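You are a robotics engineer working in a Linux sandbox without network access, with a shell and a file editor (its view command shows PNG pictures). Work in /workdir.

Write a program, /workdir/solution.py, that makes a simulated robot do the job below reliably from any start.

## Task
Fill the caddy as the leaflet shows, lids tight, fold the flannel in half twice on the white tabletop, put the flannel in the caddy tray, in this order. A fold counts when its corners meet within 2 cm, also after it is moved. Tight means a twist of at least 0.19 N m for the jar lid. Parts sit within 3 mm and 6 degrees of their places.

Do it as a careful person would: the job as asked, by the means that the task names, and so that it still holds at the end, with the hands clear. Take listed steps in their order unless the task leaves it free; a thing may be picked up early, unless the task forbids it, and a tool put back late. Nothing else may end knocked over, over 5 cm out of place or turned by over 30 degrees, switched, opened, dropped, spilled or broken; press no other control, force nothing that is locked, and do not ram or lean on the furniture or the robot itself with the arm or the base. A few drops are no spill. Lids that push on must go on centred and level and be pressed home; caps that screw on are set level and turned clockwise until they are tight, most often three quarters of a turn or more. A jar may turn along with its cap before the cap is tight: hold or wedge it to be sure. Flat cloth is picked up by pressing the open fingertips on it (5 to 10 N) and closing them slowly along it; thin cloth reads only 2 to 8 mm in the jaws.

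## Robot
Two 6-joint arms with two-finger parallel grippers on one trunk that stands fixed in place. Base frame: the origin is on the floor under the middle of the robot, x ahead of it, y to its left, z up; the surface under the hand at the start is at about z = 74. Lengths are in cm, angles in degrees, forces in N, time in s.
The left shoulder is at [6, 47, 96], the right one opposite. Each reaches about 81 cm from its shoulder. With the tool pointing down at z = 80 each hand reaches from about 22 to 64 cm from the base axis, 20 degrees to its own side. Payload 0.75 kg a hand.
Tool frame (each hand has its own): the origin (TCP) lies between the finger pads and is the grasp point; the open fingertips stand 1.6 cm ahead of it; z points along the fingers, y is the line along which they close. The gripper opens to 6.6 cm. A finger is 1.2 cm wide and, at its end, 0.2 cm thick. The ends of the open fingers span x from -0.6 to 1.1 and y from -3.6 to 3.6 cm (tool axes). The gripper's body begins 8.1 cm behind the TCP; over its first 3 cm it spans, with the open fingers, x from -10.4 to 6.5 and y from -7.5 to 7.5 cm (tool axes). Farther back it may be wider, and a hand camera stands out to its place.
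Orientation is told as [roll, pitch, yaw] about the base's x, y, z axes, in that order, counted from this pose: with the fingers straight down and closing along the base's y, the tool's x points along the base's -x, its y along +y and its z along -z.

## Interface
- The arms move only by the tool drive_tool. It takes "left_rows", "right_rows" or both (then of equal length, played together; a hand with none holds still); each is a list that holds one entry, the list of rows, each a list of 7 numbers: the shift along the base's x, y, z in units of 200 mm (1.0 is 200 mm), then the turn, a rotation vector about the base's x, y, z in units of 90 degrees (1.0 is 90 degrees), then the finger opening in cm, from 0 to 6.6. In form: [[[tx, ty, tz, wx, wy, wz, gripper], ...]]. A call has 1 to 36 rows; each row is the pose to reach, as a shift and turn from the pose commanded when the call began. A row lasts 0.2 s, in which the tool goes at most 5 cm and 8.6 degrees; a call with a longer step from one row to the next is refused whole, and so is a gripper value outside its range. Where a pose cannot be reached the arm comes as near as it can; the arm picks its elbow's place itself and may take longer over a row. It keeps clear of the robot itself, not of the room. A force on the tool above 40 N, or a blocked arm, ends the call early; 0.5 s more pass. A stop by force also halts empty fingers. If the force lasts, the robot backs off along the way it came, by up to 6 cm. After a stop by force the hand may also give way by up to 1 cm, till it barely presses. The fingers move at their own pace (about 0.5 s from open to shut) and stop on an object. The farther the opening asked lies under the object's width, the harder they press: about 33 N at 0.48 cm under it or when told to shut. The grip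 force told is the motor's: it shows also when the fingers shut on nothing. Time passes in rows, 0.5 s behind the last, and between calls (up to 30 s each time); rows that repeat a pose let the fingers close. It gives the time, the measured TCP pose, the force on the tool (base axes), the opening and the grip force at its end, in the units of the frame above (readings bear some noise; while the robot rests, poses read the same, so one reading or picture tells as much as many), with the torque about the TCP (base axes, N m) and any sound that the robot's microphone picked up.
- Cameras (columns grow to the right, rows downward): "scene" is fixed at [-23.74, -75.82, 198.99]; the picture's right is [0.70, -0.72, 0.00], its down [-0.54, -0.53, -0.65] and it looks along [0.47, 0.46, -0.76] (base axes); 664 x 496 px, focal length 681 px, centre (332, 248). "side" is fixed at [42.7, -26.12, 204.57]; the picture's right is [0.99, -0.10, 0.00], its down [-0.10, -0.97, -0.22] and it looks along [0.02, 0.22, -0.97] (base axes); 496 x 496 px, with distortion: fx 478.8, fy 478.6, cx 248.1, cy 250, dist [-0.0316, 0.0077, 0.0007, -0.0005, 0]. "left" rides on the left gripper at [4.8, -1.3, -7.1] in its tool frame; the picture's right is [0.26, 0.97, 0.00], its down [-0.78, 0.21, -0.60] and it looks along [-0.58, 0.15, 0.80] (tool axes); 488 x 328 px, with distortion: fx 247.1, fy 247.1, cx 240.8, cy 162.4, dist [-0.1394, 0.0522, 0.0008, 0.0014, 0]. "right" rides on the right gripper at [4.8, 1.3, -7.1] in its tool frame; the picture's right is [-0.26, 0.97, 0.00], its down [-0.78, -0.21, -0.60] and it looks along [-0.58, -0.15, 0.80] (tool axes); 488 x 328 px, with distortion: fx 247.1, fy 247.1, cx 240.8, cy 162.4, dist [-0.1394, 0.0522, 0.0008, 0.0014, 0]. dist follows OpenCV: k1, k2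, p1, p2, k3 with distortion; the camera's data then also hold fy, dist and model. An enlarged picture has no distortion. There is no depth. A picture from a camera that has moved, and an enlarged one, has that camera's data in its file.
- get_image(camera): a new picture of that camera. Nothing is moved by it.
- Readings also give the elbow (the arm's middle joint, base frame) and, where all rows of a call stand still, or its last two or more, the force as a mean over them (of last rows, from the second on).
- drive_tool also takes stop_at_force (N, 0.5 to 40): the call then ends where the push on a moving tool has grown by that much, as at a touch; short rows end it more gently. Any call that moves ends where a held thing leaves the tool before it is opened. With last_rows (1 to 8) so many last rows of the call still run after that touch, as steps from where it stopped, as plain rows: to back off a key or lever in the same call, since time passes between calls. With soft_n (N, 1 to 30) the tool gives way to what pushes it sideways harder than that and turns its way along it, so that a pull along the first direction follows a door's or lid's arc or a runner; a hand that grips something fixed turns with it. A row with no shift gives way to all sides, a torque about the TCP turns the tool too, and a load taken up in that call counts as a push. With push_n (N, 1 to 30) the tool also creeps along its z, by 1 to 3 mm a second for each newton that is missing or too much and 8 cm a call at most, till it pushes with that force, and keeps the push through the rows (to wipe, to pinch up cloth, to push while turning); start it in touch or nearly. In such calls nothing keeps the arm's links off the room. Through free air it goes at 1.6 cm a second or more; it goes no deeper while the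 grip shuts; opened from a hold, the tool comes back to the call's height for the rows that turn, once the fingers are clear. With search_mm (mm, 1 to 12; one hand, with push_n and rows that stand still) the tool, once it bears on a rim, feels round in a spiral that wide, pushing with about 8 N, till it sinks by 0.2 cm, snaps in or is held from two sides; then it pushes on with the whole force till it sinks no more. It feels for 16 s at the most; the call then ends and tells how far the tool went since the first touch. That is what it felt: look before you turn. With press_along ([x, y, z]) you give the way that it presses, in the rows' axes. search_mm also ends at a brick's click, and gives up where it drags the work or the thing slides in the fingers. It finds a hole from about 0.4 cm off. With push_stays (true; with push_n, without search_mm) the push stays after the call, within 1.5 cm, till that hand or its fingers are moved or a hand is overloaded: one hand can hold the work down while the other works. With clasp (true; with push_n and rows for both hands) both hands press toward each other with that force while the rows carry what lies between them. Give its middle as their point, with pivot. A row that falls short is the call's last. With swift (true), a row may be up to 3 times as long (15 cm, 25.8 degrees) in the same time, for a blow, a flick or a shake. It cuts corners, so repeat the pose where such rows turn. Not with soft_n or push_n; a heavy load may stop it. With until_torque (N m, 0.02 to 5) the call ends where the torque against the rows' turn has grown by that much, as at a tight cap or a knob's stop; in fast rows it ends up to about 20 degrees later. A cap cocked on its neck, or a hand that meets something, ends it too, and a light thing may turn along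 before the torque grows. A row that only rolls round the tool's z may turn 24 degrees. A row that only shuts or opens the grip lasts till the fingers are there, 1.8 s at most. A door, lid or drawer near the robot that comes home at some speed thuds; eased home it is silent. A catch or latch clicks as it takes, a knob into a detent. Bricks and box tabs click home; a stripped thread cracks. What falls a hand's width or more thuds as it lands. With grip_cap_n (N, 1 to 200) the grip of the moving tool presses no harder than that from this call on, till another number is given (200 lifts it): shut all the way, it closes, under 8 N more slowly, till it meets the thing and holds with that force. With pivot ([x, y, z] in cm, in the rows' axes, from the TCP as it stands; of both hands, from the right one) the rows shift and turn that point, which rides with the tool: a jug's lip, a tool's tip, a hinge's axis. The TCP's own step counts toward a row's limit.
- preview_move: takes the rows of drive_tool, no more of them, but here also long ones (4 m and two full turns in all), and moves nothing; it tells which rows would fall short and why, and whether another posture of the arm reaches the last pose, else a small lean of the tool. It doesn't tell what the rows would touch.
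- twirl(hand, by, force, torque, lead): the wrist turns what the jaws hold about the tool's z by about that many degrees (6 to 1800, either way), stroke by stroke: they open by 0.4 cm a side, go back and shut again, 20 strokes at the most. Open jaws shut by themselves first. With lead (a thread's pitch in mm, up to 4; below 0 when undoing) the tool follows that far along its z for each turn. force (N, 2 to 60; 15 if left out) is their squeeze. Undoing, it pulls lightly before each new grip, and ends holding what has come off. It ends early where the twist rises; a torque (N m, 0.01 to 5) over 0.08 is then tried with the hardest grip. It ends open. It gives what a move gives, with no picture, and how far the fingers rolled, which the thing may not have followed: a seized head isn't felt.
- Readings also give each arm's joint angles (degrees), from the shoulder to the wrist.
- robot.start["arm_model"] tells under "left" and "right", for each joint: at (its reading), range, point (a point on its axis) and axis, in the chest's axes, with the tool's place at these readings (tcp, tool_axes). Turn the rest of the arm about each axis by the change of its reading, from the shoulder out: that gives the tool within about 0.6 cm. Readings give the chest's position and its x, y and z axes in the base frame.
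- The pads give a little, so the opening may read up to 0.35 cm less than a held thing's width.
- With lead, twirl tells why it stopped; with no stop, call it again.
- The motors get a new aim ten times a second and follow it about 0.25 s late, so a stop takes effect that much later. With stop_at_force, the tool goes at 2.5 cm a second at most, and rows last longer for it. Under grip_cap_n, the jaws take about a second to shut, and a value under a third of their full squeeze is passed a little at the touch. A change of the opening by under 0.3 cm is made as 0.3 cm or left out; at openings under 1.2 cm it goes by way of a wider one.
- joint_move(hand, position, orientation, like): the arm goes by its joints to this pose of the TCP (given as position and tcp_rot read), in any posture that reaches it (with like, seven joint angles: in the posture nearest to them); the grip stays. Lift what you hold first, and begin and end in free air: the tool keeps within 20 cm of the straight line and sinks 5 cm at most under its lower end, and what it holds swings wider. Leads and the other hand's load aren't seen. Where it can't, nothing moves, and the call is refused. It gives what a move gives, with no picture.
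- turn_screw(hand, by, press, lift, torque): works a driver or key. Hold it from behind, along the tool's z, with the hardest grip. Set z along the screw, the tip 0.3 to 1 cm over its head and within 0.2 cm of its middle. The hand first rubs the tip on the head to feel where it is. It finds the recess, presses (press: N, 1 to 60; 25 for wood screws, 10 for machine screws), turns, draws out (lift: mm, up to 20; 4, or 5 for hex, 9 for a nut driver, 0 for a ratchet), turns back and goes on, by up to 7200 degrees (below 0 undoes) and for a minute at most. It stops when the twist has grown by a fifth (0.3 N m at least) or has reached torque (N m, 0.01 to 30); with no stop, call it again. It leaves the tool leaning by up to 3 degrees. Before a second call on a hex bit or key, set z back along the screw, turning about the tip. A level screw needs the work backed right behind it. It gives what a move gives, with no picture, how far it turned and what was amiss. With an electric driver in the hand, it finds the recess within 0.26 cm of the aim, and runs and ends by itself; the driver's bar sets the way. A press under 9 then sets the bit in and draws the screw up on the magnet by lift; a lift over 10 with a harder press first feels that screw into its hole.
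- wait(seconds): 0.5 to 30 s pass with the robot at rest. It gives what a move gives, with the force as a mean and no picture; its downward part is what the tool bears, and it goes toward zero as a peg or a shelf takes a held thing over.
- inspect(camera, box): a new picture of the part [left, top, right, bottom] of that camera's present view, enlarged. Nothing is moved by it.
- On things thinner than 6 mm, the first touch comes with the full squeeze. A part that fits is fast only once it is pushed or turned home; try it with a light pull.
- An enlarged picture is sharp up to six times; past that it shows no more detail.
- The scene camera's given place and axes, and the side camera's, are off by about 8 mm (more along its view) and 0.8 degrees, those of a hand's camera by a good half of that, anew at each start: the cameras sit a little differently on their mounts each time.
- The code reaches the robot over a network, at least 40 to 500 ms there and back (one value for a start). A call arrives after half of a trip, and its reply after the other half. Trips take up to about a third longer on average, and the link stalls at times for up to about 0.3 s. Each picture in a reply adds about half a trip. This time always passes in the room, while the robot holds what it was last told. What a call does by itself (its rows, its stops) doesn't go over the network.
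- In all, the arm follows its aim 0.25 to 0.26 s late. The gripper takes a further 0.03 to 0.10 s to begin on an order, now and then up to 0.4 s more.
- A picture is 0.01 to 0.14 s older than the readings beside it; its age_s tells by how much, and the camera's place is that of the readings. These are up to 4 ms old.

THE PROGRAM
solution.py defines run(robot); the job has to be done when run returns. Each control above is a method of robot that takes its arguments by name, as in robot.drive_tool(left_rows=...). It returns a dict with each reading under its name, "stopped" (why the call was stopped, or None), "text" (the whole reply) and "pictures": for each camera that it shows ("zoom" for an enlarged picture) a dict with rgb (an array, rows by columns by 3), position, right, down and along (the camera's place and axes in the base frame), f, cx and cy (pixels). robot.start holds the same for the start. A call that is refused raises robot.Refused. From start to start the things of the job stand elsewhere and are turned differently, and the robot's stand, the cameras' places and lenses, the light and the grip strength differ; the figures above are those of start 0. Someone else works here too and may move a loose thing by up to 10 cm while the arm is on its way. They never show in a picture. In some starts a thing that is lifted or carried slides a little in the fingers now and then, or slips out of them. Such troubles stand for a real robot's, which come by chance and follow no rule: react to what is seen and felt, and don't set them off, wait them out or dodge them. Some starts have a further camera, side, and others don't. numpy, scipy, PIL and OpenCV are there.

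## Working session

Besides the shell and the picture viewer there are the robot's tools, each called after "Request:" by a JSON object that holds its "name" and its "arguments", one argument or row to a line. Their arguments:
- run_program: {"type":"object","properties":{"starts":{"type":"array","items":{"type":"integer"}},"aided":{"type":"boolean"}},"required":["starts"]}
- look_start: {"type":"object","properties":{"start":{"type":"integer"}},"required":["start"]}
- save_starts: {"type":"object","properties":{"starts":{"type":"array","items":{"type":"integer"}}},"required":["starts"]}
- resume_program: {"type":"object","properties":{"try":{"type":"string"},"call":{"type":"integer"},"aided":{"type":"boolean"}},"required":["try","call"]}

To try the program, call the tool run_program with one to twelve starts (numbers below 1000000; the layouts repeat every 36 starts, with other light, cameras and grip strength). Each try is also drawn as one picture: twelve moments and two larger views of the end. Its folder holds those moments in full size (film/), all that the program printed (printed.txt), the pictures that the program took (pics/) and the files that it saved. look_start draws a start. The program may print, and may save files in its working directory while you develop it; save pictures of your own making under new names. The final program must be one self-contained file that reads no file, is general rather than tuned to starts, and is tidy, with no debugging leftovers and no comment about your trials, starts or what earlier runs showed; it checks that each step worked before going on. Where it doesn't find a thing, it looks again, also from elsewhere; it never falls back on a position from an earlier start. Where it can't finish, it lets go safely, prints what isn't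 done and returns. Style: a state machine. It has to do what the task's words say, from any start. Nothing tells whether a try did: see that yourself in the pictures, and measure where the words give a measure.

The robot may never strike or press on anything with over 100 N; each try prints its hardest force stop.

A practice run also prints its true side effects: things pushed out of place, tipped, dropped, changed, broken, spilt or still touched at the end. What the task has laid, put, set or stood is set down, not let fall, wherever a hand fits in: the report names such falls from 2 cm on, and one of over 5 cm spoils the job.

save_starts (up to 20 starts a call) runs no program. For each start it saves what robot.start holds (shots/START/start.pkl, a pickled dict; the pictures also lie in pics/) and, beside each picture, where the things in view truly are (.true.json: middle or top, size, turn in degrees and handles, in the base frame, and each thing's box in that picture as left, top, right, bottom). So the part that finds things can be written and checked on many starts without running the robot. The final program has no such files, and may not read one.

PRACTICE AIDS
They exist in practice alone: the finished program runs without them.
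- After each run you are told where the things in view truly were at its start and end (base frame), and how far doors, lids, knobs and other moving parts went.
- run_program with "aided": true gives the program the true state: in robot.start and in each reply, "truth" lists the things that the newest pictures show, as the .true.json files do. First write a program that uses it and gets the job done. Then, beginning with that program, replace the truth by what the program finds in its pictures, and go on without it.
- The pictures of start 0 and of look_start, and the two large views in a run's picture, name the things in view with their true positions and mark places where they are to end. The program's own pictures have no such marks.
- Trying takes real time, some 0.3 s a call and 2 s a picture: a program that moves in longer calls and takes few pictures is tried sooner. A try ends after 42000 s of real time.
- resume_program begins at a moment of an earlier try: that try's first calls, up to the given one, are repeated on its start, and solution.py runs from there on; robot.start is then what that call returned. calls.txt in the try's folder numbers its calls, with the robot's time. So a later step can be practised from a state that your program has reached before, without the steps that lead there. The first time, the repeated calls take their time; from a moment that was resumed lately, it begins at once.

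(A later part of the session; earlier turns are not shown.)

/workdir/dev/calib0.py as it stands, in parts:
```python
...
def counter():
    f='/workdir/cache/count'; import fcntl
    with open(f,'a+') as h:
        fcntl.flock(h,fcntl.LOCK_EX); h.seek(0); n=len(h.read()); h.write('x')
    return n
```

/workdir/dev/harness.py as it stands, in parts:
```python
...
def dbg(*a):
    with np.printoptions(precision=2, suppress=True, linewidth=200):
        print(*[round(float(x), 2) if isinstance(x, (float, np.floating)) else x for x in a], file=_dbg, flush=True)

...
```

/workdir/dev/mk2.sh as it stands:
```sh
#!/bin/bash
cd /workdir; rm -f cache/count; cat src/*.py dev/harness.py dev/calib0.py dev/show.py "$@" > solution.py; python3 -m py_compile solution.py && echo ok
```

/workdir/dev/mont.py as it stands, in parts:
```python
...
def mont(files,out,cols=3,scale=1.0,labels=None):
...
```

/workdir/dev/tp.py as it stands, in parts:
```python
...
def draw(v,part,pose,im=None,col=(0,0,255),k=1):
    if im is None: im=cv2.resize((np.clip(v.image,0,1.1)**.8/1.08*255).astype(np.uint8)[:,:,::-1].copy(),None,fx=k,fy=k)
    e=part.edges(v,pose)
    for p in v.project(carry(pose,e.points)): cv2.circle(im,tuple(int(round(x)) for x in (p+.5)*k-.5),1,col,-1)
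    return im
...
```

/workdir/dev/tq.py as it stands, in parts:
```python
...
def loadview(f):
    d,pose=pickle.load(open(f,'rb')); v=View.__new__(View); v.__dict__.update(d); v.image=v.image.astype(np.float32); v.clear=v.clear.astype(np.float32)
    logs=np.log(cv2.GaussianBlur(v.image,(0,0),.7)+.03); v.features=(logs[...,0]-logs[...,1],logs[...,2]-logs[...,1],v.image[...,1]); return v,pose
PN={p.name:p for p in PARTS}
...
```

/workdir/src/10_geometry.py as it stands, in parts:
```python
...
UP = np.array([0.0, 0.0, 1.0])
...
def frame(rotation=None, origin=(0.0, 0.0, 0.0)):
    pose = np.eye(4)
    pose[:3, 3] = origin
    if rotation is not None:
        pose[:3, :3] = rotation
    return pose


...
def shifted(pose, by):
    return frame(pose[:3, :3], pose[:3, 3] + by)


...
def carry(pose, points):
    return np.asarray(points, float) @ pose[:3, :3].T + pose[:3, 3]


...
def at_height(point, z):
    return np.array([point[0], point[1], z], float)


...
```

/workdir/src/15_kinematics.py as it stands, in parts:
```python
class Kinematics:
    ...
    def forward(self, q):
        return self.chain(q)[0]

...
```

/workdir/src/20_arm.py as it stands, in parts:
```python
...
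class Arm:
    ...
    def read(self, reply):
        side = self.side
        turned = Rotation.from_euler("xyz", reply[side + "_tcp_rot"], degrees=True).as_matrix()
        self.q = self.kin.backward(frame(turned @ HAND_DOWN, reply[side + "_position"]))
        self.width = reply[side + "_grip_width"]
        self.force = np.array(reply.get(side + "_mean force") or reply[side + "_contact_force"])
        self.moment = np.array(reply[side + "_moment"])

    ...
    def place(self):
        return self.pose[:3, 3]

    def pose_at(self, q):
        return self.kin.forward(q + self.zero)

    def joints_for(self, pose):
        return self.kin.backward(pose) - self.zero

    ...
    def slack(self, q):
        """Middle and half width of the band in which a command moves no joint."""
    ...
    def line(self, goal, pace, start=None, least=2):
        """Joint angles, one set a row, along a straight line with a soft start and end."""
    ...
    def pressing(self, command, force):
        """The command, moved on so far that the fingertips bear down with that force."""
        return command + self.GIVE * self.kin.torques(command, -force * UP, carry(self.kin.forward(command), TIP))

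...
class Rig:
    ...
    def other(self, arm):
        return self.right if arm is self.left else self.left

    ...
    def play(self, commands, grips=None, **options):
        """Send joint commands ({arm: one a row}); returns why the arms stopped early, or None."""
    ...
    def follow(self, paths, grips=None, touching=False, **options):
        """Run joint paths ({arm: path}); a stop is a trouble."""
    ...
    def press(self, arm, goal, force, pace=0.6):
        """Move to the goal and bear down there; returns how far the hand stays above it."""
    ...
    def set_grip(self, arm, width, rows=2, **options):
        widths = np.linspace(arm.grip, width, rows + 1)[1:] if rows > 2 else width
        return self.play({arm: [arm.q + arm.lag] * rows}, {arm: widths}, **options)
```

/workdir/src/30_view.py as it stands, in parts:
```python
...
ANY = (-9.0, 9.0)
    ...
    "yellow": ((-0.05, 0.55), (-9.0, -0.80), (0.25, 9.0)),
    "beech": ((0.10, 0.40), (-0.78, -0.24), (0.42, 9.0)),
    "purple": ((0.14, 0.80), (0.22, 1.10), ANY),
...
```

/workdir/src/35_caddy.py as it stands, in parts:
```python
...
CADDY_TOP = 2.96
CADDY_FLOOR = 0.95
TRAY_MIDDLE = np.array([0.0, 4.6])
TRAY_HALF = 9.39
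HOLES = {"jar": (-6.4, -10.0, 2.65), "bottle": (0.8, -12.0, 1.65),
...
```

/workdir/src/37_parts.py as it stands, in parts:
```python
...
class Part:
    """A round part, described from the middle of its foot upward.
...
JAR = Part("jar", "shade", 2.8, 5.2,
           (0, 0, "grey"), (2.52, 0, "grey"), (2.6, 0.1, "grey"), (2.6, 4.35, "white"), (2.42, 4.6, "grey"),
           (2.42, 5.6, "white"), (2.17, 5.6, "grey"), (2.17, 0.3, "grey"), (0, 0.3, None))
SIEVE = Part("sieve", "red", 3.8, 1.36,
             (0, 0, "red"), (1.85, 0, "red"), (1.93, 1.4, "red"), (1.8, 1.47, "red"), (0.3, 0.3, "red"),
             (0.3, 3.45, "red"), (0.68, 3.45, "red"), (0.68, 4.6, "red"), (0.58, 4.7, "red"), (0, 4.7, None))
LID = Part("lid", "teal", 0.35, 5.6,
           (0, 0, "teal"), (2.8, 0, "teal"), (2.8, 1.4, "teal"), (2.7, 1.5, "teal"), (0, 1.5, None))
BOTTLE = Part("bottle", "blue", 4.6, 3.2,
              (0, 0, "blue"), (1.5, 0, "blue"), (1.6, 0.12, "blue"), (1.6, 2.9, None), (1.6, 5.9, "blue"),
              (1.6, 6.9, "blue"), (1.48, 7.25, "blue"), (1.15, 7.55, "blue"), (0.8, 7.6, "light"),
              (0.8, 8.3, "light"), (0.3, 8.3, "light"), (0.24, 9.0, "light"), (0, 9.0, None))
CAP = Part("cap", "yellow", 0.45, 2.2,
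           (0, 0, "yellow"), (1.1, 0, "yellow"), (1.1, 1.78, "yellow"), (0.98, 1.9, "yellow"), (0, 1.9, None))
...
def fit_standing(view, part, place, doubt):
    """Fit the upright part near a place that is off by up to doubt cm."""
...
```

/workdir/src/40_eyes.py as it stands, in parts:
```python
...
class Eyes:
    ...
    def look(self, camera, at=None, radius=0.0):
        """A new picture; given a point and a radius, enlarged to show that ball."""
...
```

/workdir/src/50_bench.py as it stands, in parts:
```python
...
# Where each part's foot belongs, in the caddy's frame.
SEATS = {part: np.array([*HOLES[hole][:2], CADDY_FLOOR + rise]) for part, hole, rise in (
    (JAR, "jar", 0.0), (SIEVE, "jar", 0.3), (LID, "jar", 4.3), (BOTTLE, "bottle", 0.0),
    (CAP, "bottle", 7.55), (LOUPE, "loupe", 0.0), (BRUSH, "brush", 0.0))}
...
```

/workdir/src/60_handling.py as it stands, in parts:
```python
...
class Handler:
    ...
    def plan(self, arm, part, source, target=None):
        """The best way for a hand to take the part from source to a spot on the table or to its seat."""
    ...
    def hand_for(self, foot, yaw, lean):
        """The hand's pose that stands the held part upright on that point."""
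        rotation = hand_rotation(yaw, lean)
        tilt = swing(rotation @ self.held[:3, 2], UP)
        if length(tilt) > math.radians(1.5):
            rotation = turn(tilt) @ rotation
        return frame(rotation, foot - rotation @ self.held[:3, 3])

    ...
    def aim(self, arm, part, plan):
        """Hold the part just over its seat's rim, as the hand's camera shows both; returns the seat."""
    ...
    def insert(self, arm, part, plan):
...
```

```bash
cd /workdir; cat src/60_handling.py dev/harness.py dev/calib0.py dev/show.py dev/exp32.py dev/tq.py dev/lib.py
```

```text
# ---------------------------------------------------------------- handling the parts

PAD = np.array([0.0, 0.0, 0.9])
Plan = namedtuple("Plan", "score lean pick_yaw place_yaw")

# What a part is set into or onto, and the height of that rim above the part's seat.
HOSTS = {SIEVE: (JAR, 5.3), LID: (JAR, 1.3), CAP: (BOTTLE, 1.45)}


def grasp_pose(part, foot, yaw, lean):
    """The hand's pose for holding an upright part; lean tips the hand about its closing axis."""
    rotation = hand_rotation(yaw, lean)
    return frame(rotation, foot + (part.hold + 0.7 + 0.5 * math.sin(lean)) * UP - rotation @ PAD)


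def opening_for(part, room):
    return min(Arm.OPEN, part.width + 2 * room)


class Handler:
    """Picks parts up, sets them down on the table and seats them in the caddy."""

    def __init__(self, rig, eyes, bench, scout):
        self.rig, self.eyes, self.bench, self.scout = rig, eyes, bench, scout
        self.held = None

    def best_yaw(self, arm, part, foot, lean, obstacles):
        """The score and yaw of the hand's freest approach to a part that stands there."""
        options = [(-9.0, 0.0)]
        for turned in np.radians(np.arange(-150, 151, 15)):
            yaw = arm.bearing(foot) + turned
            pose = grasp_pose(part, foot, yaw, lean)
            if arm.reaches(pose, 28) and arm.reaches(shifted(pose, 11 * UP), 15):
                gap = min(hand_gap(carry(inverse(pose), obstacles), opening_for(part, 0.8)),
                          self.bench.room_gap(pose), 1.8)
                options.append((gap - 0.15 * abs(turned) - 1.5 * lean, yaw))
        return max(options)

    def plan(self, arm, part, source, target=None):
        """The best way for a hand to take the part from source to a spot on the table or to its seat."""
        around = self.bench.obstacles([part])
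        there = around if target is not None else self.bench.obstacles([part, SIEVE, *HOSTS.get(part, ())[:1]], False)
        plans = []
        for lean in np.radians([0] if part in (SIEVE, LID) and target is None else [0, 12, 24]):
            scores, yaws = zip(self.best_yaw(arm, part, source, lean, around),
                               self.best_yaw(arm, part, self.bench.seat(part) if target is None else target, lean, there))
            plans.append(Plan(min(scores), lean, *yaws))
            if min(scores) > 1.2:
                break
        return max(plans)

    def staging(self, part):
        """A spot where the left hand can leave the part for the right one, and the left hand's plan."""
        options = []
        for spot in self.bench.free_spots(part)[:60:3]:
            plan = self.plan(self.rig.left, part, self.bench.loose[part], spot)
            options.append((min(plan.score, self.plan(self.rig.right, part, spot).score), -len(options), spot, plan))
            if options[-1][0] > 0.9:
                break
        if not options or max(options)[0] < -0.3:
            raise Trouble(f"no way to hand the {part.name} over")
        return max(options)[2:]

    def pick(self, arm, part, plan):
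        """Take the part, after a close look has shown where exactly it stands."""
        rig, foot = self.rig, self.bench.loose[part]
        above = (part.top - part.hold + 2.0) * UP
        rig.other(arm) and self.scout.park(rig.other(arm))
        self.scout.travel(arm, shifted(grasp_pose(part, foot, plan.pick_yaw, plan.lean), above), grip=Arm.OPEN)
        view = self.eyes.look(arm.side, foot + part.top / 2 * UP, part.radius + part.top / 4 + 1.5)
        fit = fit_standing(view, part, foot, 1.2)
        dbg('pick', arm.side, part.name, np.array(plan), 'fit', fit.pose[:3, 3] - foot, fit.support, fit.count)  #dbg
        show('pick', view, part, fit.pose)  #dbg
        if not convinces(fit, part):
            raise Trouble(f"the {part.name} is not where it was")
        foot = fit.pose[:3, 3]
        self.bench.put(part, foot)
        goal = grasp_pose(part, foot, plan.pick_yaw, plan.lean)
        rig.move(arm, shifted(goal, above - 0.8 * UP), pace=1.0, grip=opening_for(part, 0.8))
        rig.move(arm, shifted(goal, 0.5 * UP), pace=1.3)
        miss = rig.settle(arm, goal, PAD[2], 0.1, 3)
        rig.set_grip(arm, part.width - 0.3, 4)
        rig.set_grip(arm, 0.0)
        dbg('gripped', arm.width, miss, arm.place - goal[:3, 3])  #dbg
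        if abs(arm.width - part.width + 0.15) > 0.45:
            raise Trouble(f"the {part.name} is not in the jaws")
        self.held = inverse(arm.pose) @ frame(None, foot)
        self.held[1, 3] = 0.0
        del self.bench.loose[part]
        rig.move(arm, shifted(arm.pose, 2.5 * UP), pace=1.2)
        self.check_hold(arm, part, self.eyes.look(arm.side))

    def check_hold(self, arm, part, view):
        """Measure how the part sits in the fingers."""
        about_pad = arm.pose @ frame(None, PAD)
        before = frame(None, -PAD) @ self.held
        fit = fit_model([view], part.edges, lambda v: about_pad @ nudge([*v, 0.0]) @ before,
                        [0.2, 0.08, 0.3, 0.7, 2.0], (14, 9, 6, 4, 3, 2))
        dbg('hold', part.name, arm.width, fit.values, fit.spread, fit.support, fit.count)  #dbg
        show('hold', view, part, fit.pose)  #dbg
        if abs(arm.width - part.width + 0.15) > 0.45:
            raise Trouble(f"the {part.name} slipped out of the fingers")
        if fit.support > 0.4 and fit.count > 12:
            self.held = inverse(arm.pose) @ fit.pose

    def look_past(self, arm, part):
        """A picture in which the held part is measured and then ruled out."""
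        view = self.eyes.look(arm.side)
        self.check_hold(arm, part, view)
        view.hide(carry(arm.pose @ self.held, part.outline), 3)
        return view

    def hand_for(self, foot, yaw, lean):
        """The hand's pose that stands the held part upright on that point."""
        rotation = hand_rotation(yaw, lean)
        tilt = swing(rotation @ self.held[:3, 2], UP)
        if length(tilt) > math.radians(1.5):
            rotation = turn(tilt) @ rotation
        return frame(rotation, foot - rotation @ self.held[:3, 3])

    def bring(self, arm, foot, plan):
        """Carry the held part, clear of all others, until its foot is at that point."""
        goal = self.hand_for(foot, plan.place_yaw, plan.lean)
        self.scout.travel(arm, goal, goal[2, 3] - foot[2] + TABLE_Z + 12.0, pace=3.0)

    def let_go(self, arm, part, room):
        """Open the fingers a little and draw them straight up, off the part."""
        self.rig.follow({arm: [arm.q] * 4}, {arm: np.linspace(part.width - 0.3, opening_for(part, room), 4)})
        self.held = None
        self.rig.move(arm, shifted(arm.pose, (part.top - part.hold + 2.5) * UP), pace=1.3)

    def set_down(self, arm, part, spot, plan):
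        self.bring(arm, spot + 2.0 * UP, plan)
        self.check_hold(arm, part, self.eyes.look(arm.side))
        goal = self.hand_for(spot, plan.place_yaw, plan.lean)
        self.rig.move(arm, shifted(goal, 0.6 * UP), pace=0.8)
        above = self.rig.press(arm, shifted(goal, -0.2 * UP), 3.0, 0.3)
        dbg('set_down', above - 0.2, arm.force)  #dbg
        self.bench.put(part, carry(arm.pose, self.held[:3, 3]))
        self.let_go(arm, part, 0.8)

    def aim(self, arm, part, plan):
        """Hold the part just over its seat's rim, as the hand's camera shows both; returns the seat."""
        host, rim = HOSTS.get(part, (None, CADDY_TOP - CADDY_FLOOR))
        self.bring(arm, at_height(self.bench.seat(part), TABLE_Z + 12.5 + 2.5 * (part is CAP)), plan)
        fit = self.scout.caddy_view(self.look_past(arm, part), 4.0)
        if fit is None:
            raise Trouble("the caddy is not where it was")
        caddy = fit.pose
        dbg('high', carry(caddy, SEATS[part]) - self.bench.seat(part), np.degrees(turn_of(caddy[:3, :3] @ self.eyes.caddy[:3, :3].T)))  #dbg
        self.eyes.stands[-1] = table_values(caddy)
        seat = carry(caddy, SEATS[part])
        self.rig.move(arm, self.hand_for(seat + (rim + 2.2) * UP, plan.place_yaw, plan.lean), pace=2.0)
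        view = self.look_past(arm, part)
        if host:
            fit = fit_standing(view, host, carry(caddy, SEATS[host]), 0.3)
            dbg('host', fit.pose[:3, 3] - carry(caddy, SEATS[host]), fit.spread, fit.support, fit.count)  #dbg
            show('host', view, host, fit.pose)  #dbg
        self.bench.hide_parts(view)
        about = frame(None, seat)
        fit = fit_model([view], caddy_edges, lambda v: about @ nudge(v) @ inverse(about) @ caddy,
                        [0.15, 0.15, 0.08, 0.3, 0.3, 0.3], (6, 4, 3, 2))
        dbg('low', fit.values, fit.spread, fit.support, fit.count)  #dbg
        show('caddy', view, None, fit.pose)  #dbg
        seat = carry(fit.pose, SEATS[part])
        self.rig.move(arm, self.hand_for(seat + (rim + 0.9) * UP, plan.place_yaw, plan.lean), pace=1.2)
        miss = self.rig.settle(arm, self.hand_for(seat + (rim + 0.35) * UP, plan.place_yaw, plan.lean), self.held[2, 3])
        dbg('aimed', miss)  #dbg
        return seat, rim

    def insert(self, arm, part, plan):
        seat, rim = self.aim(arm, part, plan)
        goal = self.hand_for(seat, plan.place_yaw, plan.lean)
        above = self.rig.press(arm, shifted(goal, (rim - 0.8) * UP), 0.0, 0.35)
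        dbg('enter', above, carry(arm.pose, self.held[:3, 3]) - seat, arm.force)  #dbg
        if above > 0.4:
            stop = self.rig.play({arm: [arm.q + arm.lag] * 2}, push_n=8, search_mm=4)
            dbg('search', stop, carry(arm.pose, self.held[:3, 3]) - seat, arm.force)  #dbg
        above = self.rig.press(arm, shifted(goal, -0.15 * UP), 5.0, 0.7)
        dbg('down', above - 0.15, carry(arm.pose, self.held[:3, 3]) - seat, arm.force)  #dbg
        return seat
# ---- development harness (never part of the final program) ----
import pickle as _pk, time as _tm, os as _os
class Logged:
    def __init__(self, robot):
        self._r = robot; self.start = robot.start; self.Refused = robot.Refused
        self.n = 0; self.truth = {}
        self._f = open('log.pkl', 'wb')
        self._put('start', {}, robot.start)
    def _put(self, name, kw, r):
        d = {k: v for k, v in r.items() if k != 'pictures'}
        d['pictures'] = {c: {k: v for k, v in p.items() if k != 'rgb'} for c, p in r.get('pictures', {}).items()}
        for t in r.get('truth') or []: self.truth[t['name']] = t
        _pk.dump((self.n, name, kw, d), self._f); self._f.flush()
    def __getattr__(self, name):
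        fn = getattr(self._r, name)
        def call(**kw):
            self.n += 1
            try: r = fn(**kw)
            except self.Refused as e:
                self._put(name, kw, {'refused': str(e)}); raise
            self._put(name, kw, r)
            return r
        return call
_dbg = open('debug.txt', 'w')
def dbg(*a):
    with np.printoptions(precision=2, suppress=True, linewidth=200):
        print(*[round(float(x), 2) if isinstance(x, (float, np.floating)) else x for x in a], file=_dbg, flush=True)

def run(robot):
    import traceback
    try: main(robot)
    except Exception: dbg('CRASH',traceback.format_exc()[-700:])
def park(rig,arm):
    p=(24,-76,102) if arm.side=='right' else (32,42,104); p=np.array(p,float)
    rig.move(arm,frame(hand_rotation(arm.bearing(p)),p),pace=4.5)
def calibrate(rig,eyes,sides=('left','right')):
    park(rig,rig.right)
    sc,pose=search_caddy(eyes.look('scene')); dbg('caddy',sc,table_values(pose)); eyes.stands.append(table_values(pose))
    for arm in rig.arms:
        if arm.side not in sides: continue
        for k,pose in enumerate(calibration_poses(arm,eyes.caddy,8)):
            rig.move(arm,pose,pace=4.5); v=eyes.look(arm.side,carry(eyes.caddy,[0,0,2]),21+(5 if k<2 else 0))
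            fit=sight_caddy(v,eyes.caddy,9 if k<2 else 5)
            if fit.support>.5 and fit.count>60: eyes.note(arm,v,fit); r=eyes.adjust()
            dbg(arm.side,k,arm.place,fit.support,fit.count,r.max(),eyes.stands[-1])
        if arm is rig.left: park(rig,arm)
    dbg(r); dbg(eyes.errors.reshape(2,12))
def cached_calibration(robot,rig,eyes):
    key='/workdir/cache/'+'_'.join(str(v) for v in robot.start['left_position']+robot.start['right_position'])
    if _os.path.exists(key):
        eyes.errors,eyes.stands,eyes.sightings=_pk.load(open(key,'rb')); eyes.sightings=[Sighting(*s) for s in eyes.sightings]
        for arm,errors in zip(rig.arms,eyes.errors.reshape(2,12)): arm.zero,arm.mount=np.radians(errors[:6]),arm.given_mount@nudge(errors[6:])
    else:
        calibrate(rig,eyes); _pk.dump((eyes.errors,eyes.stands,[tuple(s) for s in eyes.sightings]),open(key,'wb'))
def counter():
    f='/workdir/cache/count'; import fcntl
    with open(f,'a+') as h:
        fcntl.flock(h,fcntl.LOCK_EX); h.seek(0); n=len(h.read()); h.write('x')
    return n
_shown=[0]
def show(name,view,part,pose):
    im=(np.clip(view.image,0,1.1)**.8/1.08*255).astype(np.uint8)[:,:,::-1].copy()
    e=part.edges(view,pose) if part else caddy_edges(view,pose); uv=view.project(carry(pose,e.points)); c=sample(view.clear,uv)
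    for p,k in zip(uv,c):
        if k>.5: cv2.circle(im,tuple(int(round(x)) for x in p),1,(0,0,255) if part is not SIEVE else (0,255,0),-1)
    _shown[0]+=1; n='%03d_%s_%s'%(_shown[0],name,part.name if part else ''); cv2.imwrite(n+'.jpg',im)
    d=dict(vars(view)); d['maps']={}; d['image']=d['image'].astype(np.float16); d.pop('features'); d['clear']=d['clear'].astype(np.uint8); _pk.dump((d,pose),open(n+'.pk','wb'))
def tell(robot,eyes,*names):
    T=robot.truth; c=T['caddy']; M=inverse(table_pose(*c['centre'][:2],c['yaw']))
    for n in names: t=T[n]; dbg('TRUE',n,carry(M,t['centre']),{k:v for k,v in t.items() if k not in ('name','centre','size','box')})
NAME={JAR:'soaking jar',SIEVE:'ring sieve',LID:'jar lid',BOTTLE:'silver wash bottle',CAP:'bottle cap',LOUPE:'eye loupe',BRUSH:'ring brush'}
def main(robot):
    robot=Logged(robot); rig=Rig(robot); eyes=Eyes(rig); cached_calibration(robot,rig,eyes); bench=Bench(eyes); scout=Scout(rig,eyes,bench); H=Handler(rig,eyes,bench,scout); L,A=rig.arms
    scout.survey()
    for part in PARTS:
        if H.plan(A,part,bench.loose[part]).score<.7:
            scout.locate(L,part); spot,plan=H.staging(part); dbg('spot',spot); H.pick(L,part,plan); H.set_down(L,part,spot,plan)
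        scout.locate(A,part); plan=H.plan(A,part,bench.loose[part]); H.pick(A,part,plan)
        if part is LID:
            seat,rim=H.aim(A,part,plan); goal=H.hand_for(seat,plan.place_yaw,plan.lean)
            for F in (4,12):
                a=rig.press(A,shifted(goal,.6*UP),F,.3); dbg('lid',F,carry(A.pose,H.held[:3,3])-seat,A.force,A.moment,np.degrees(A.q[5]))
            c=A.q+A.lag
            for k in range(30):
                q=c.copy(); cs=[c+np.array([0,0,0,0,0,math.radians(d)]) for d in (5,10,15)]; c=cs[-1]
                if c[5]>math.radians(170):
                    rig.set_grip(A,6.6); q=A.q.copy(); q[5]=math.radians(-150); rig.follow({A:A.line(A.pose_at(q),3)}); rig.set_grip(A,0,4); rig.press(A,A.pose,12); c=A.q+A.lag; continue
                s=rig.play({A:cs}); eyes.look('right') if k%3==0 else None; T=robot.truth
                dbg('turn',s,np.degrees(A.q[5]),np.degrees(A.lag[5]),A.moment,A.force,carry(A.pose,H.held[:3,3])-seat,T['jar lid']['yaw'],T['soaking jar']['yaw'])
                if abs(A.moment[2])>.45: break
        else:
            seat=H.insert(A,part,plan)
            if part is CAP:
                for F in (12,20,28): rig.press(A,H.hand_for(seat,plan.place_yaw,plan.lean),F); dbg('cap',F,carry(A.pose,H.held[:3,3])-seat,A.force)
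        H.let_go(A,part,.35 if part is SIEVE else .6); bench.seated.append(part); v=eyes.look('right'); show('done',v,part,frame(None,bench.seat(part))); tell(robot,eyes,NAME[part])
    scout.park(A); eyes.look('scene'); tell(robot,eyes,*NAME.values())
import sys; sys.path.insert(0,'dev')
from tp import *
def loadview(f):
    d,pose=pickle.load(open(f,'rb')); v=View.__new__(View); v.__dict__.update(d); v.image=v.image.astype(np.float32); v.clear=v.clear.astype(np.float32)
    logs=np.log(cv2.GaussianBlur(v.image,(0,0),.7)+.03); v.features=(logs[...,0]-logs[...,1],logs[...,2]-logs[...,1],v.image[...,1]); return v,pose
PN={p.name:p for p in PARTS}
if __name__=='__main__':
    for f in sorted(glob.glob('runs/047*/*pick*.pk')):
        v,pose=loadview(f); part=PN[f[:-3].split('_')[-1]]; e=part.edges(v,pose); uv,n=edge_pixels(v,pose,e); k=e.inner==(part.colour if part is not JAR else 'grey')
        F=[sample(x,(uv-3*n)[k]) for x in v.features]
        print(f[15:],'px/cm %.0f'%(v.focal[0]/length(v.eye-pose[:3,3])),*[np.percentile(x,[10,30,70,90]) for x in F])
import sys,glob; sys.path.insert(0,'/workdir/dev')
for _f in sorted(glob.glob('/workdir/src/*.py')): exec(compile(open(_f).read(),_f,'exec'))
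from common import *
from mont import mont
np.set_printoptions(precision=2,suppress=True,linewidth=200)
```

```bash
cd /workdir; cat dev/tp.py; python3 dev/tq.py; ls runs/047*/ | head -80
```

```text
import sys; sys.path.insert(0,'dev')
from lib import *
import pickle
def draw(v,part,pose,im=None,col=(0,0,255),k=1):
    if im is None: im=cv2.resize((np.clip(v.image,0,1.1)**.8/1.08*255).astype(np.uint8)[:,:,::-1].copy(),None,fx=k,fy=k)
    e=part.edges(v,pose)
    for p in v.project(carry(pose,e.points)): cv2.circle(im,tuple(int(round(x)) for x in (p+.5)*k-.5),1,col,-1)
    return im
NAMES=dict(zip(['soaking jar','ring sieve','jar lid','silver wash bottle','bottle cap','eye loupe','ring brush'],PARTS))
if __name__=='__main__':
    ims=[]
    for f in ('runs/008_start26/views.pkl','runs/010_start26/views.pkl'):
        for n,t,pose,d in pickle.load(open(f,'rb')):
            if n=='finger': continue
            v=View.__new__(View); v.__dict__.update(d); v.maps={}; part=NAMES[n]; c=at_height(t['centre'],74)
            B=colour_blobs(v,part); F=[fit_standing(v,part,at_height(b,74),2.5) for b in B[:4]]
            if not F: print(n,'none'); continue
            fit=max(F,key=lambda f:f.support*min(f.count,40)); print(n,len(B),fit.pose[:3,3]-c,round(fit.support,2),fit.count,fit.spread)
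            ims.append(draw(v,part,fit.pose)[:,80:408])
    mont(ims,'view/a.png',5,.9)
5/001_pick_jar.pk px/cm 23 [-0.   -0.    0.01  0.01] [-0.05 -0.04 -0.01  0.  ] [0.71 0.73 0.97 1.01]
5/004_pick_jar.pk px/cm 23 [-0.   -0.    0.01  0.01] [-0.02 -0.01 -0.    0.  ] [0.72 0.76 0.95 1.01]
5/010_pick_sieve.pk px/cm 28 [0.74 0.85 1.03 1.08] [-0.11 -0.1  -0.06 -0.03] [0.15 0.17 0.21 0.25]
5/013_pick_sieve.pk px/cm 28 [0.62 0.96 1.12 1.17] [-0.14 -0.11 -0.06 -0.01] [0.16 0.19 0.21 0.3 ]
5/020_pick_lid.pk px/cm 31 [-0.85 -0.67 -0.5  -0.28] [0.01 0.02 0.03 0.05] [0.38 0.41 0.45 0.5 ]
5/023_pick_lid.pk px/cm 31 [-0.8  -0.75 -0.55 -0.17] [0.01 0.02 0.05 0.06] [0.35 0.37 0.44 0.47]
5/030_pick_bottle.pk px/cm 22 [-0.4  -0.25 -0.08  0.01] [0.09 0.27 0.53 0.58] [0.27 0.29 0.44 0.55]
5/036_pick_cap.pk px/cm 47 [0.13 0.15 0.19 0.21] [-1.11 -1.02 -0.55 -0.41] [0.49 0.52 0.68 0.82]
5/039_pick_cap.pk px/cm 46 [-0.    0.    0.2   0.21] [-1.79 -1.51 -0.02 -0.02] [0.6  0.66 0.73 0.77]
3/001_pick_jar.pk px/cm 23 [0.04 0.04 0.05 0.06] [-0.09 -0.08 -0.07 -0.05] [0.5  0.57 0.61 0.71]
3/004_pick_jar.pk px/cm 22 [0.   0.01 0.01 0.02] [-0.02 -0.02 -0.01 -0.  ] [0.71 0.76 0.93 0.96]
3/010_pick_sieve.pk px/cm 28 [0.75 0.97 1.09 1.17] [-0.15 -0.11 -0.06 -0.04] [0.15 0.16 0.2  0.29]
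3/013_pick_sieve.pk px/cm 28 [0.63 0.98 1.11 1.24] [-0.13 -0.1  -0.06 -0.02] [0.18 0.19 0.22 0.32]
3/020_pick_lid.pk px/cm 30 [-0.79 -0.73 -0.41 -0.26] [-0.02  0.01  0.04  0.05] [0.3  0.33 0.55 0.63]
runs/047_start15/:
001_pick_jar.jpg
001_pick_jar.pk
002_hold_jar.jpg
002_hold_jar.pk
003_hold_jar.jpg
003_hold_jar.pk
004_pick_jar.jpg
004_pick_jar.pk
005_hold_jar.jpg
005_hold_jar.pk
006_hold_jar.jpg
006_hold_jar.pk
007_hold_jar.jpg
007_hold_jar.pk
008_caddy_.jpg
008_caddy_.pk
009_done_jar.jpg
009_done_jar.pk
010_pick_sieve.jpg
010_pick_sieve.pk
011_hold_sieve.jpg
011_hold_sieve.pk
012_hold_sieve.jpg
012_hold_sieve.pk
013_pick_sieve.jpg
013_pick_sieve.pk
014_hold_sieve.jpg
014_hold_sieve.pk
015_hold_sieve.jpg
015_hold_sieve.pk
016_hold_sieve.jpg
016_hold_sieve.pk
017_host_jar.jpg
017_host_jar.pk
018_caddy_.jpg
018_caddy_.pk
019_done_sieve.jpg
019_done_sieve.pk
020_pick_lid.jpg
020_pick_lid.pk
021_hold_lid.jpg
021_hold_lid.pk
022_hold_lid.jpg
022_hold_lid.pk
023_pick_lid.jpg
023_pick_lid.pk
024_hold_lid.jpg
024_hold_lid.pk
025_hold_lid.jpg
025_hold_lid.pk
026_hold_lid.jpg
026_hold_lid.pk
027_host_jar.jpg
027_host_jar.pk
028_caddy_.jpg
028_caddy_.pk
029_done_lid.jpg
029_done_lid.pk
030_pick_bottle.jpg
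030_pick_bottle.pk
031_hold_bottle.jpg
031_hold_bottle.pk
032_hold_bottle.jpg
032_hold_bottle.pk
033_hold_bottle.jpg
033_hold_bottle.pk
034_caddy_.jpg
034_caddy_.pk
035_done_bottle.jpg
035_done_bottle.pk
036_pick_cap.jpg
036_pick_cap.pk
037_hold_cap.jpg
037_hold_cap.pk
038_hold_cap.jpg
038_hold_cap.pk
039_pick_cap.jpg
039_pick_cap.pk
calls.txt
```

```bash
cd /workdir; python3 - <<'E'
import re
s=open('src/30_view.py').read()
old=s[s.index('    "teal":'):s.index('    "beech":')]
new='''    "teal": ((-9.0, -0.13), (-0.22, 0.30), ANY),
    "deep teal": ((-9.0, -0.40), (-0.22, 0.30), ANY),
    "blue": ((-9.0, 0.06), (0.12, 9.0), ANY),
    "deep blue": ((-9.0, -0.18), (0.38, 9.0), ANY),
    "red": ((0.55, 9.0), (-0.30, 0.25), ANY),
    "yellow": ((-0.05, 0.42), (-9.0, -0.27), (0.33, 9.0)),
    "deep yellow": ((-0.05, 0.55), (-9.0, -0.80), (0.25, 9.0)),
'''
open('src/30_view.py','w').write(s.replace(old,new))
s=open('src/37_parts.py').read()
for n,c in (('lid','teal'),('bottle','blue'),('cap','yellow')):
    s=s.replace(f'Part("{n}", "{c}"',f'Part("{n}", "deep {c}"')
open('src/37_parts.py','w').write(s)
E
cat > dev/tq2.py <<'E'
import sys; sys.path.insert(0,'dev')
from tq import *
ims=[]
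for f in sorted(glob.glob(sys.argv[1])):
    v,pose=loadview(f); part=PN[f[:-3].split('_')[-1]]
    fit=fit_standing(v,part,at_height(pose[:3,3],74),1.2)
    print(f[5:],fit.pose[:3,3]-pose[:3,3],round(fit.support,2),fit.count,fit.spread)
    if part in (LID,CAP,BOTTLE): ims.append(draw(v,part,fit.pose))
mont(ims,'view/a.png',4,.8)
E
python3 dev/tq2.py 'runs/047*/*pick*.pk'
```

```text
047_start15/001_pick_jar.pk [-0. -0.  0.] 0.65 120 [0.01 0.01 0.03]
047_start15/004_pick_jar.pk [ 0. -0.  0.] 0.66 123 [0.01 0.01 0.02]
047_start15/010_pick_sieve.pk [-0.09  0.05  0.17] 0.94 59 [0.02 0.01 0.05]
047_start15/013_pick_sieve.pk [-0.   -0.    0.01] 0.95 61 [0.01 0.02 0.05]
047_start15/020_pick_lid.pk [-0. -0.  0.] 0.9 73 [0.01 0.01 0.02]
047_start15/023_pick_lid.pk [ 0.01  0.01 -0.01] 0.93 67 [0.01 0.01 0.02]
047_start15/030_pick_bottle.pk [ 0.   -0.    0.03] 0.78 79 [0.02 0.02 0.05]
047_start15/036_pick_cap.pk [-0.08  0.03  0.14] 1.0 47 [0.02 0.01 0.04]
047_start15/039_pick_cap.pk [-0.72  0.17  0.03] 0.98 46 [0.02 0.01 0.04]
047_start33/001_pick_jar.pk [ 0. -0.  0.] 0.63 114 [0.01 0.01 0.03]
047_start33/004_pick_jar.pk [-0.  0. -0.] 0.74 139 [0.01 0.01 0.03]
047_start33/010_pick_sieve.pk [-0.15 -0.02  0.21] 0.84 52 [0.02 0.01 0.05]
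047_start33/013_pick_sieve.pk [0. 0. 0.] 0.95 59 [0.02 0.02 0.05]
047_start33/020_pick_lid.pk [-0.2   0.33  0.38] 0.91 71 [0.01 0.01 0.02]
```

View /workdir/view/a.png

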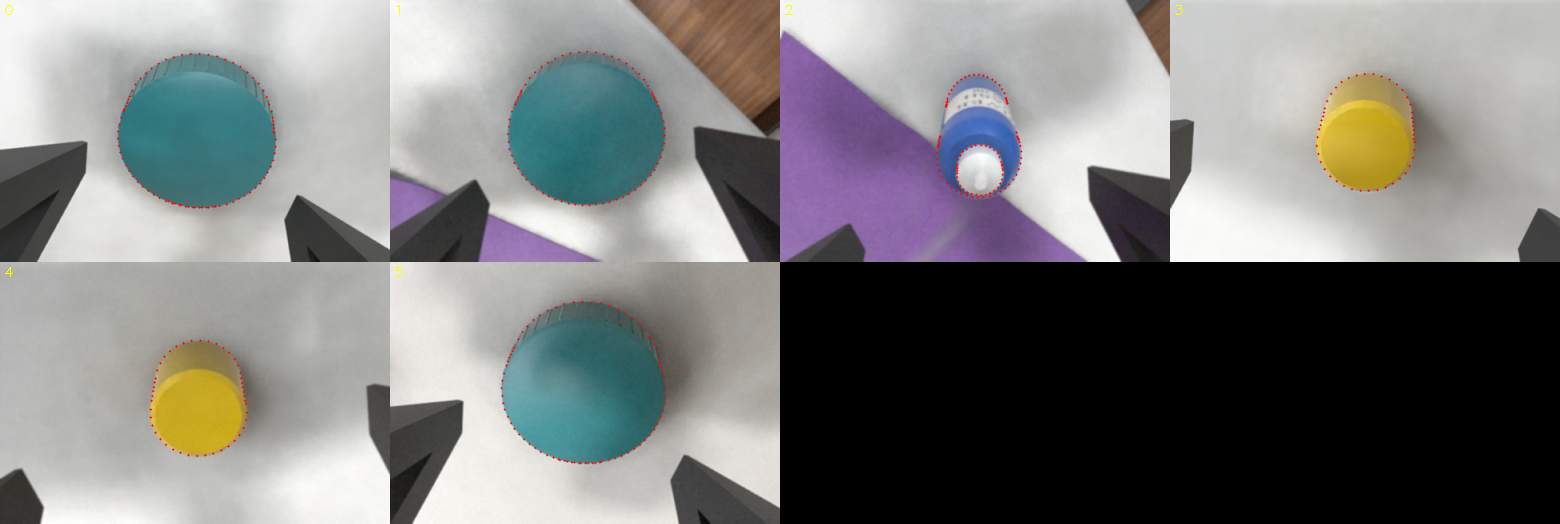

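```bash
cd /workdir; python3 - <<'E'
s=open('src/50_bench.py').read()
s=s.replace('''CADDY_FLOOR + rise]) for part, hole, rise in (
    (JAR, "jar", 0.0), (SIEVE, "jar", 0.3), (LID, "jar", 4.3), (BOTTLE, "bottle", 0.0),''','''HOLE_FLOOR + rise]) for part, hole, rise in (
    (JAR, "jar", 0.0), (SIEVE, "jar", 0.4), (LID, "jar", 4.6), (BOTTLE, "bottle", 0.0),''')
open('src/50_bench.py','w').write(s)
s=open('src/35_caddy.py').read()
s=s.replace('CADDY_FLOOR = 0.95\n','CADDY_FLOOR = 0.95\nHOLE_FLOOR = 0.8\n')
open('src/35_caddy.py','w').write(s)
s=open('src/60_handling.py').read()
s=s.replace('SIEVE: (JAR, 5.3), LID: (JAR, 1.3)','SIEVE: (JAR, 5.2), LID: (JAR, 1.0)').replace('CADDY_TOP - CADDY_FLOOR','CADDY_TOP - HOLE_FLOOR').replace('rig.other(arm) and self.scout.park','self.scout.park')
open('src/60_handling.py','w').write(s)
s=open('dev/exp32.py').read()
a=s.index('        if part is LID:'); b=s.index('        else:\n            seat=H.insert')
s=s[:a]+'''        if part is LID:
            seat,rim=H.aim(A,part,plan); goal=H.hand_for(seat,plan.place_yaw,plan.lean)
            for F in (4,10):
                a=rig.press(A,shifted(goal,.2*UP),F,.3); dbg('lid',F,carry(A.pose,H.held[:3,3])-seat,A.force,A.moment,np.degrees(A.q[5]))
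            tot=0; F=(16,24)[counter()%2]; hi=0; q0=A.q.copy()
            for k in range(45):
                if A.q[5]>math.radians(150):
                    rig.follow({A:[A.q]*2}); rig.set_grip(A,6.6); q=A.q.copy(); q[5]=math.radians(-160); rig.follow({A:A.line(A.pose_at(q),3)}); rig.set_grip(A,0,4); dbg('regrip',A.width)
                q=A.joints_for(frame(A.pose[:3,:3],at_height(A.pose_at(q0)[:3,3],A.place[2]))); q=np.append(A.joints_for(frame(A.pose_at(q0)[:3,:3],at_height(A.pose_at(q0)[:3,3],A.place[2])))[:5],A.q[5])
                c=A.pressing(q+A.slack(q)[0],F); c[5]=A.q[5]
                s=rig.play({A:[c+np.array([0,0,0,0,0,math.radians(d)]) for d in (7,14,20)]}); tot+=20; eyes.look('right') if k%2==0 else None; T=robot.truth
                tau=A.moment@A.kin.forward(A.q)[:3,2]
                dbg('turn',F,tot,s,'lag',np.degrees(A.lag[5]),'tau',tau,A.force,carry(A.pose,H.held[:3,3])-seat,T['jar lid']['yaw'],T['soaking jar']['yaw'],T['caddy']['yaw'])
                hi+=abs(tau)>.24
                if abs(tau)>.5 or hi>3: break
            rig.follow({A:[A.q]*2})
'''+s[b:]
open('dev/exp33.py','w').write(s)
E
dev/mk2.sh dev/exp33.py
```

```text
ok
```

Request:
{"name": "run_program", "arguments": {
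  "starts": [15,33],
  "aided": true
}}

```text
start 15: the program ran to its end; ended at 559 s after 376 calls; force stops 0; side effects: none; picture: runs/048_start15/film.png
truly, at the start (base frame, cm): caddy middle [40.8, -27.4, 75.5], turned 94.0 degrees; soaking jar middle [53.3, 26.9, 76.8], turned -82.0 degrees; ring sieve middle [28.7, 30.4, 76.3], turned -65.0 degrees; silver wash bottle middle [30.9, -2.3, 78.5], turned 114.0 degrees; eye loupe middle [49.2, 48.7, 76.2], turned 84.0 degrees; ring brush middle [50.5, 43.9, 78.5], turned -67.0 degrees; jar lid middle [35.7, 48.7, 74.7], turned 28.0 degrees; bottle cap middle [43.0, 26.5, 75.0], turned 8.0 degrees; flannel middle [48.2, 4.5, 74.2], its own corners [[31.9, 17.2, 74.1], [34.9, -11.2, 74.3], [64.5, -8.3, 74.1], [61.6, 20.2, 74.1]], 96% lying open; white tabletop top [56.2, 7.5, 74.0], turned -90.0 degrees; caddy tray top [36.3, -27.7, 74.8], turned 94.0 degrees
truly, at the end (base frame, cm): caddy middle [40.9, -27.5, 75.5], turned 94.0 degrees; soaking jar middle [51.3, -33.3, 77.6], turned 87.0 degrees; ring sieve middle [51.3, -33.4, 77.5], turned 121.0 degrees; silver wash bottle middle [52.8, -25.9, 79.3], turned 94.0 degrees; eye loupe middle [52.4, -19.3, 77.0], turned -50.0 degrees; ring brush middle [43.1, -22.3, 77.0], turned -76.0 degrees; jar lid middle [51.3, -33.3, 80.0], turned -11.0 degrees; bottle cap middle [52.8, -25.9, 83.5], turned 47.0 degrees; flannel middle [48.2, 4.5, 74.2], its own corners [[31.9, 17.2, 74.1], [34.9, -11.2, 74.3], [64.5, -8.3, 74.1], [61.6, 20.2, 74.1]], 96% lying open; white tabletop top [56.2, 7.5, 74.0], turned -90.0 degrees; caddy tray top [36.3, -27.8, 74.8], turned 94.0 degrees

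start 33: the program ran to its end; ended at 584 s after 393 calls; force stops 0; side effects: none; picture: runs/048_start33/film.png
truly, at the start (base frame, cm): caddy middle [46.9, -31.0, 75.5], turned 70.0 degrees; soaking jar middle [32.6, 28.0, 76.8], turned -9.0 degrees; ring sieve middle [32.9, 40.0, 76.3], turned 20.0 degrees; silver wash bottle middle [48.6, 54.4, 78.5], turned 135.0 degrees; eye loupe middle [44.2, 34.2, 76.2], turned -122.0 degrees; ring brush middle [26.3, 32.2, 78.5], turned -59.0 degrees; jar lid middle [54.0, 41.6, 74.7], turned 42.0 degrees; bottle cap middle [50.0, 23.3, 75.0], turned -127.0 degrees; flannel middle [47.0, 6.3, 74.2], its own corners [[30.8, 19.1, 74.1], [33.7, -9.3, 74.3], [63.2, -6.6, 74.1], [60.5, 21.9, 74.1]], 97% lying open; white tabletop top [56.2, 7.5, 74.0], turned -90.0 degrees; caddy tray top [42.6, -29.5, 74.8], turned 70.0 degrees
truly, at the end (base frame, cm): caddy middle [46.9, -31.2, 75.5], turned 69.0 degrees; soaking jar middle [54.1, -40.8, 77.6], turned -72.0 degrees; ring sieve middle [54.0, -40.8, 77.5], turned 158.0 degrees; silver wash bottle middle [58.4, -34.7, 79.3], turned 94.0 degrees; eye loupe middle [60.7, -28.6, 77.0], turned 52.0 degrees; ring brush middle [60.3, -32.7, 77.8], turned -109.0 degrees; jar lid middle [54.1, -40.8, 80.0], turned 134.0 degrees; bottle cap middle [58.4, -34.7, 83.5], turned -111.0 degrees; flannel middle [47.0, 6.3, 74.2], its own corners [[30.8, 19.1, 74.1], [33.7, -9.3, 74.3], [63.2, -6.6, 74.1], [60.5, 21.9, 74.1]], 97% lying open; white tabletop top [56.2, 7.5, 74.0], turned -90.0 degrees; caddy tray top [42.6, -29.6, 74.8], turned 69.0 degrees; leaflet middle [77.1, -4.9, 87.3], turned -91.0 degrees
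```

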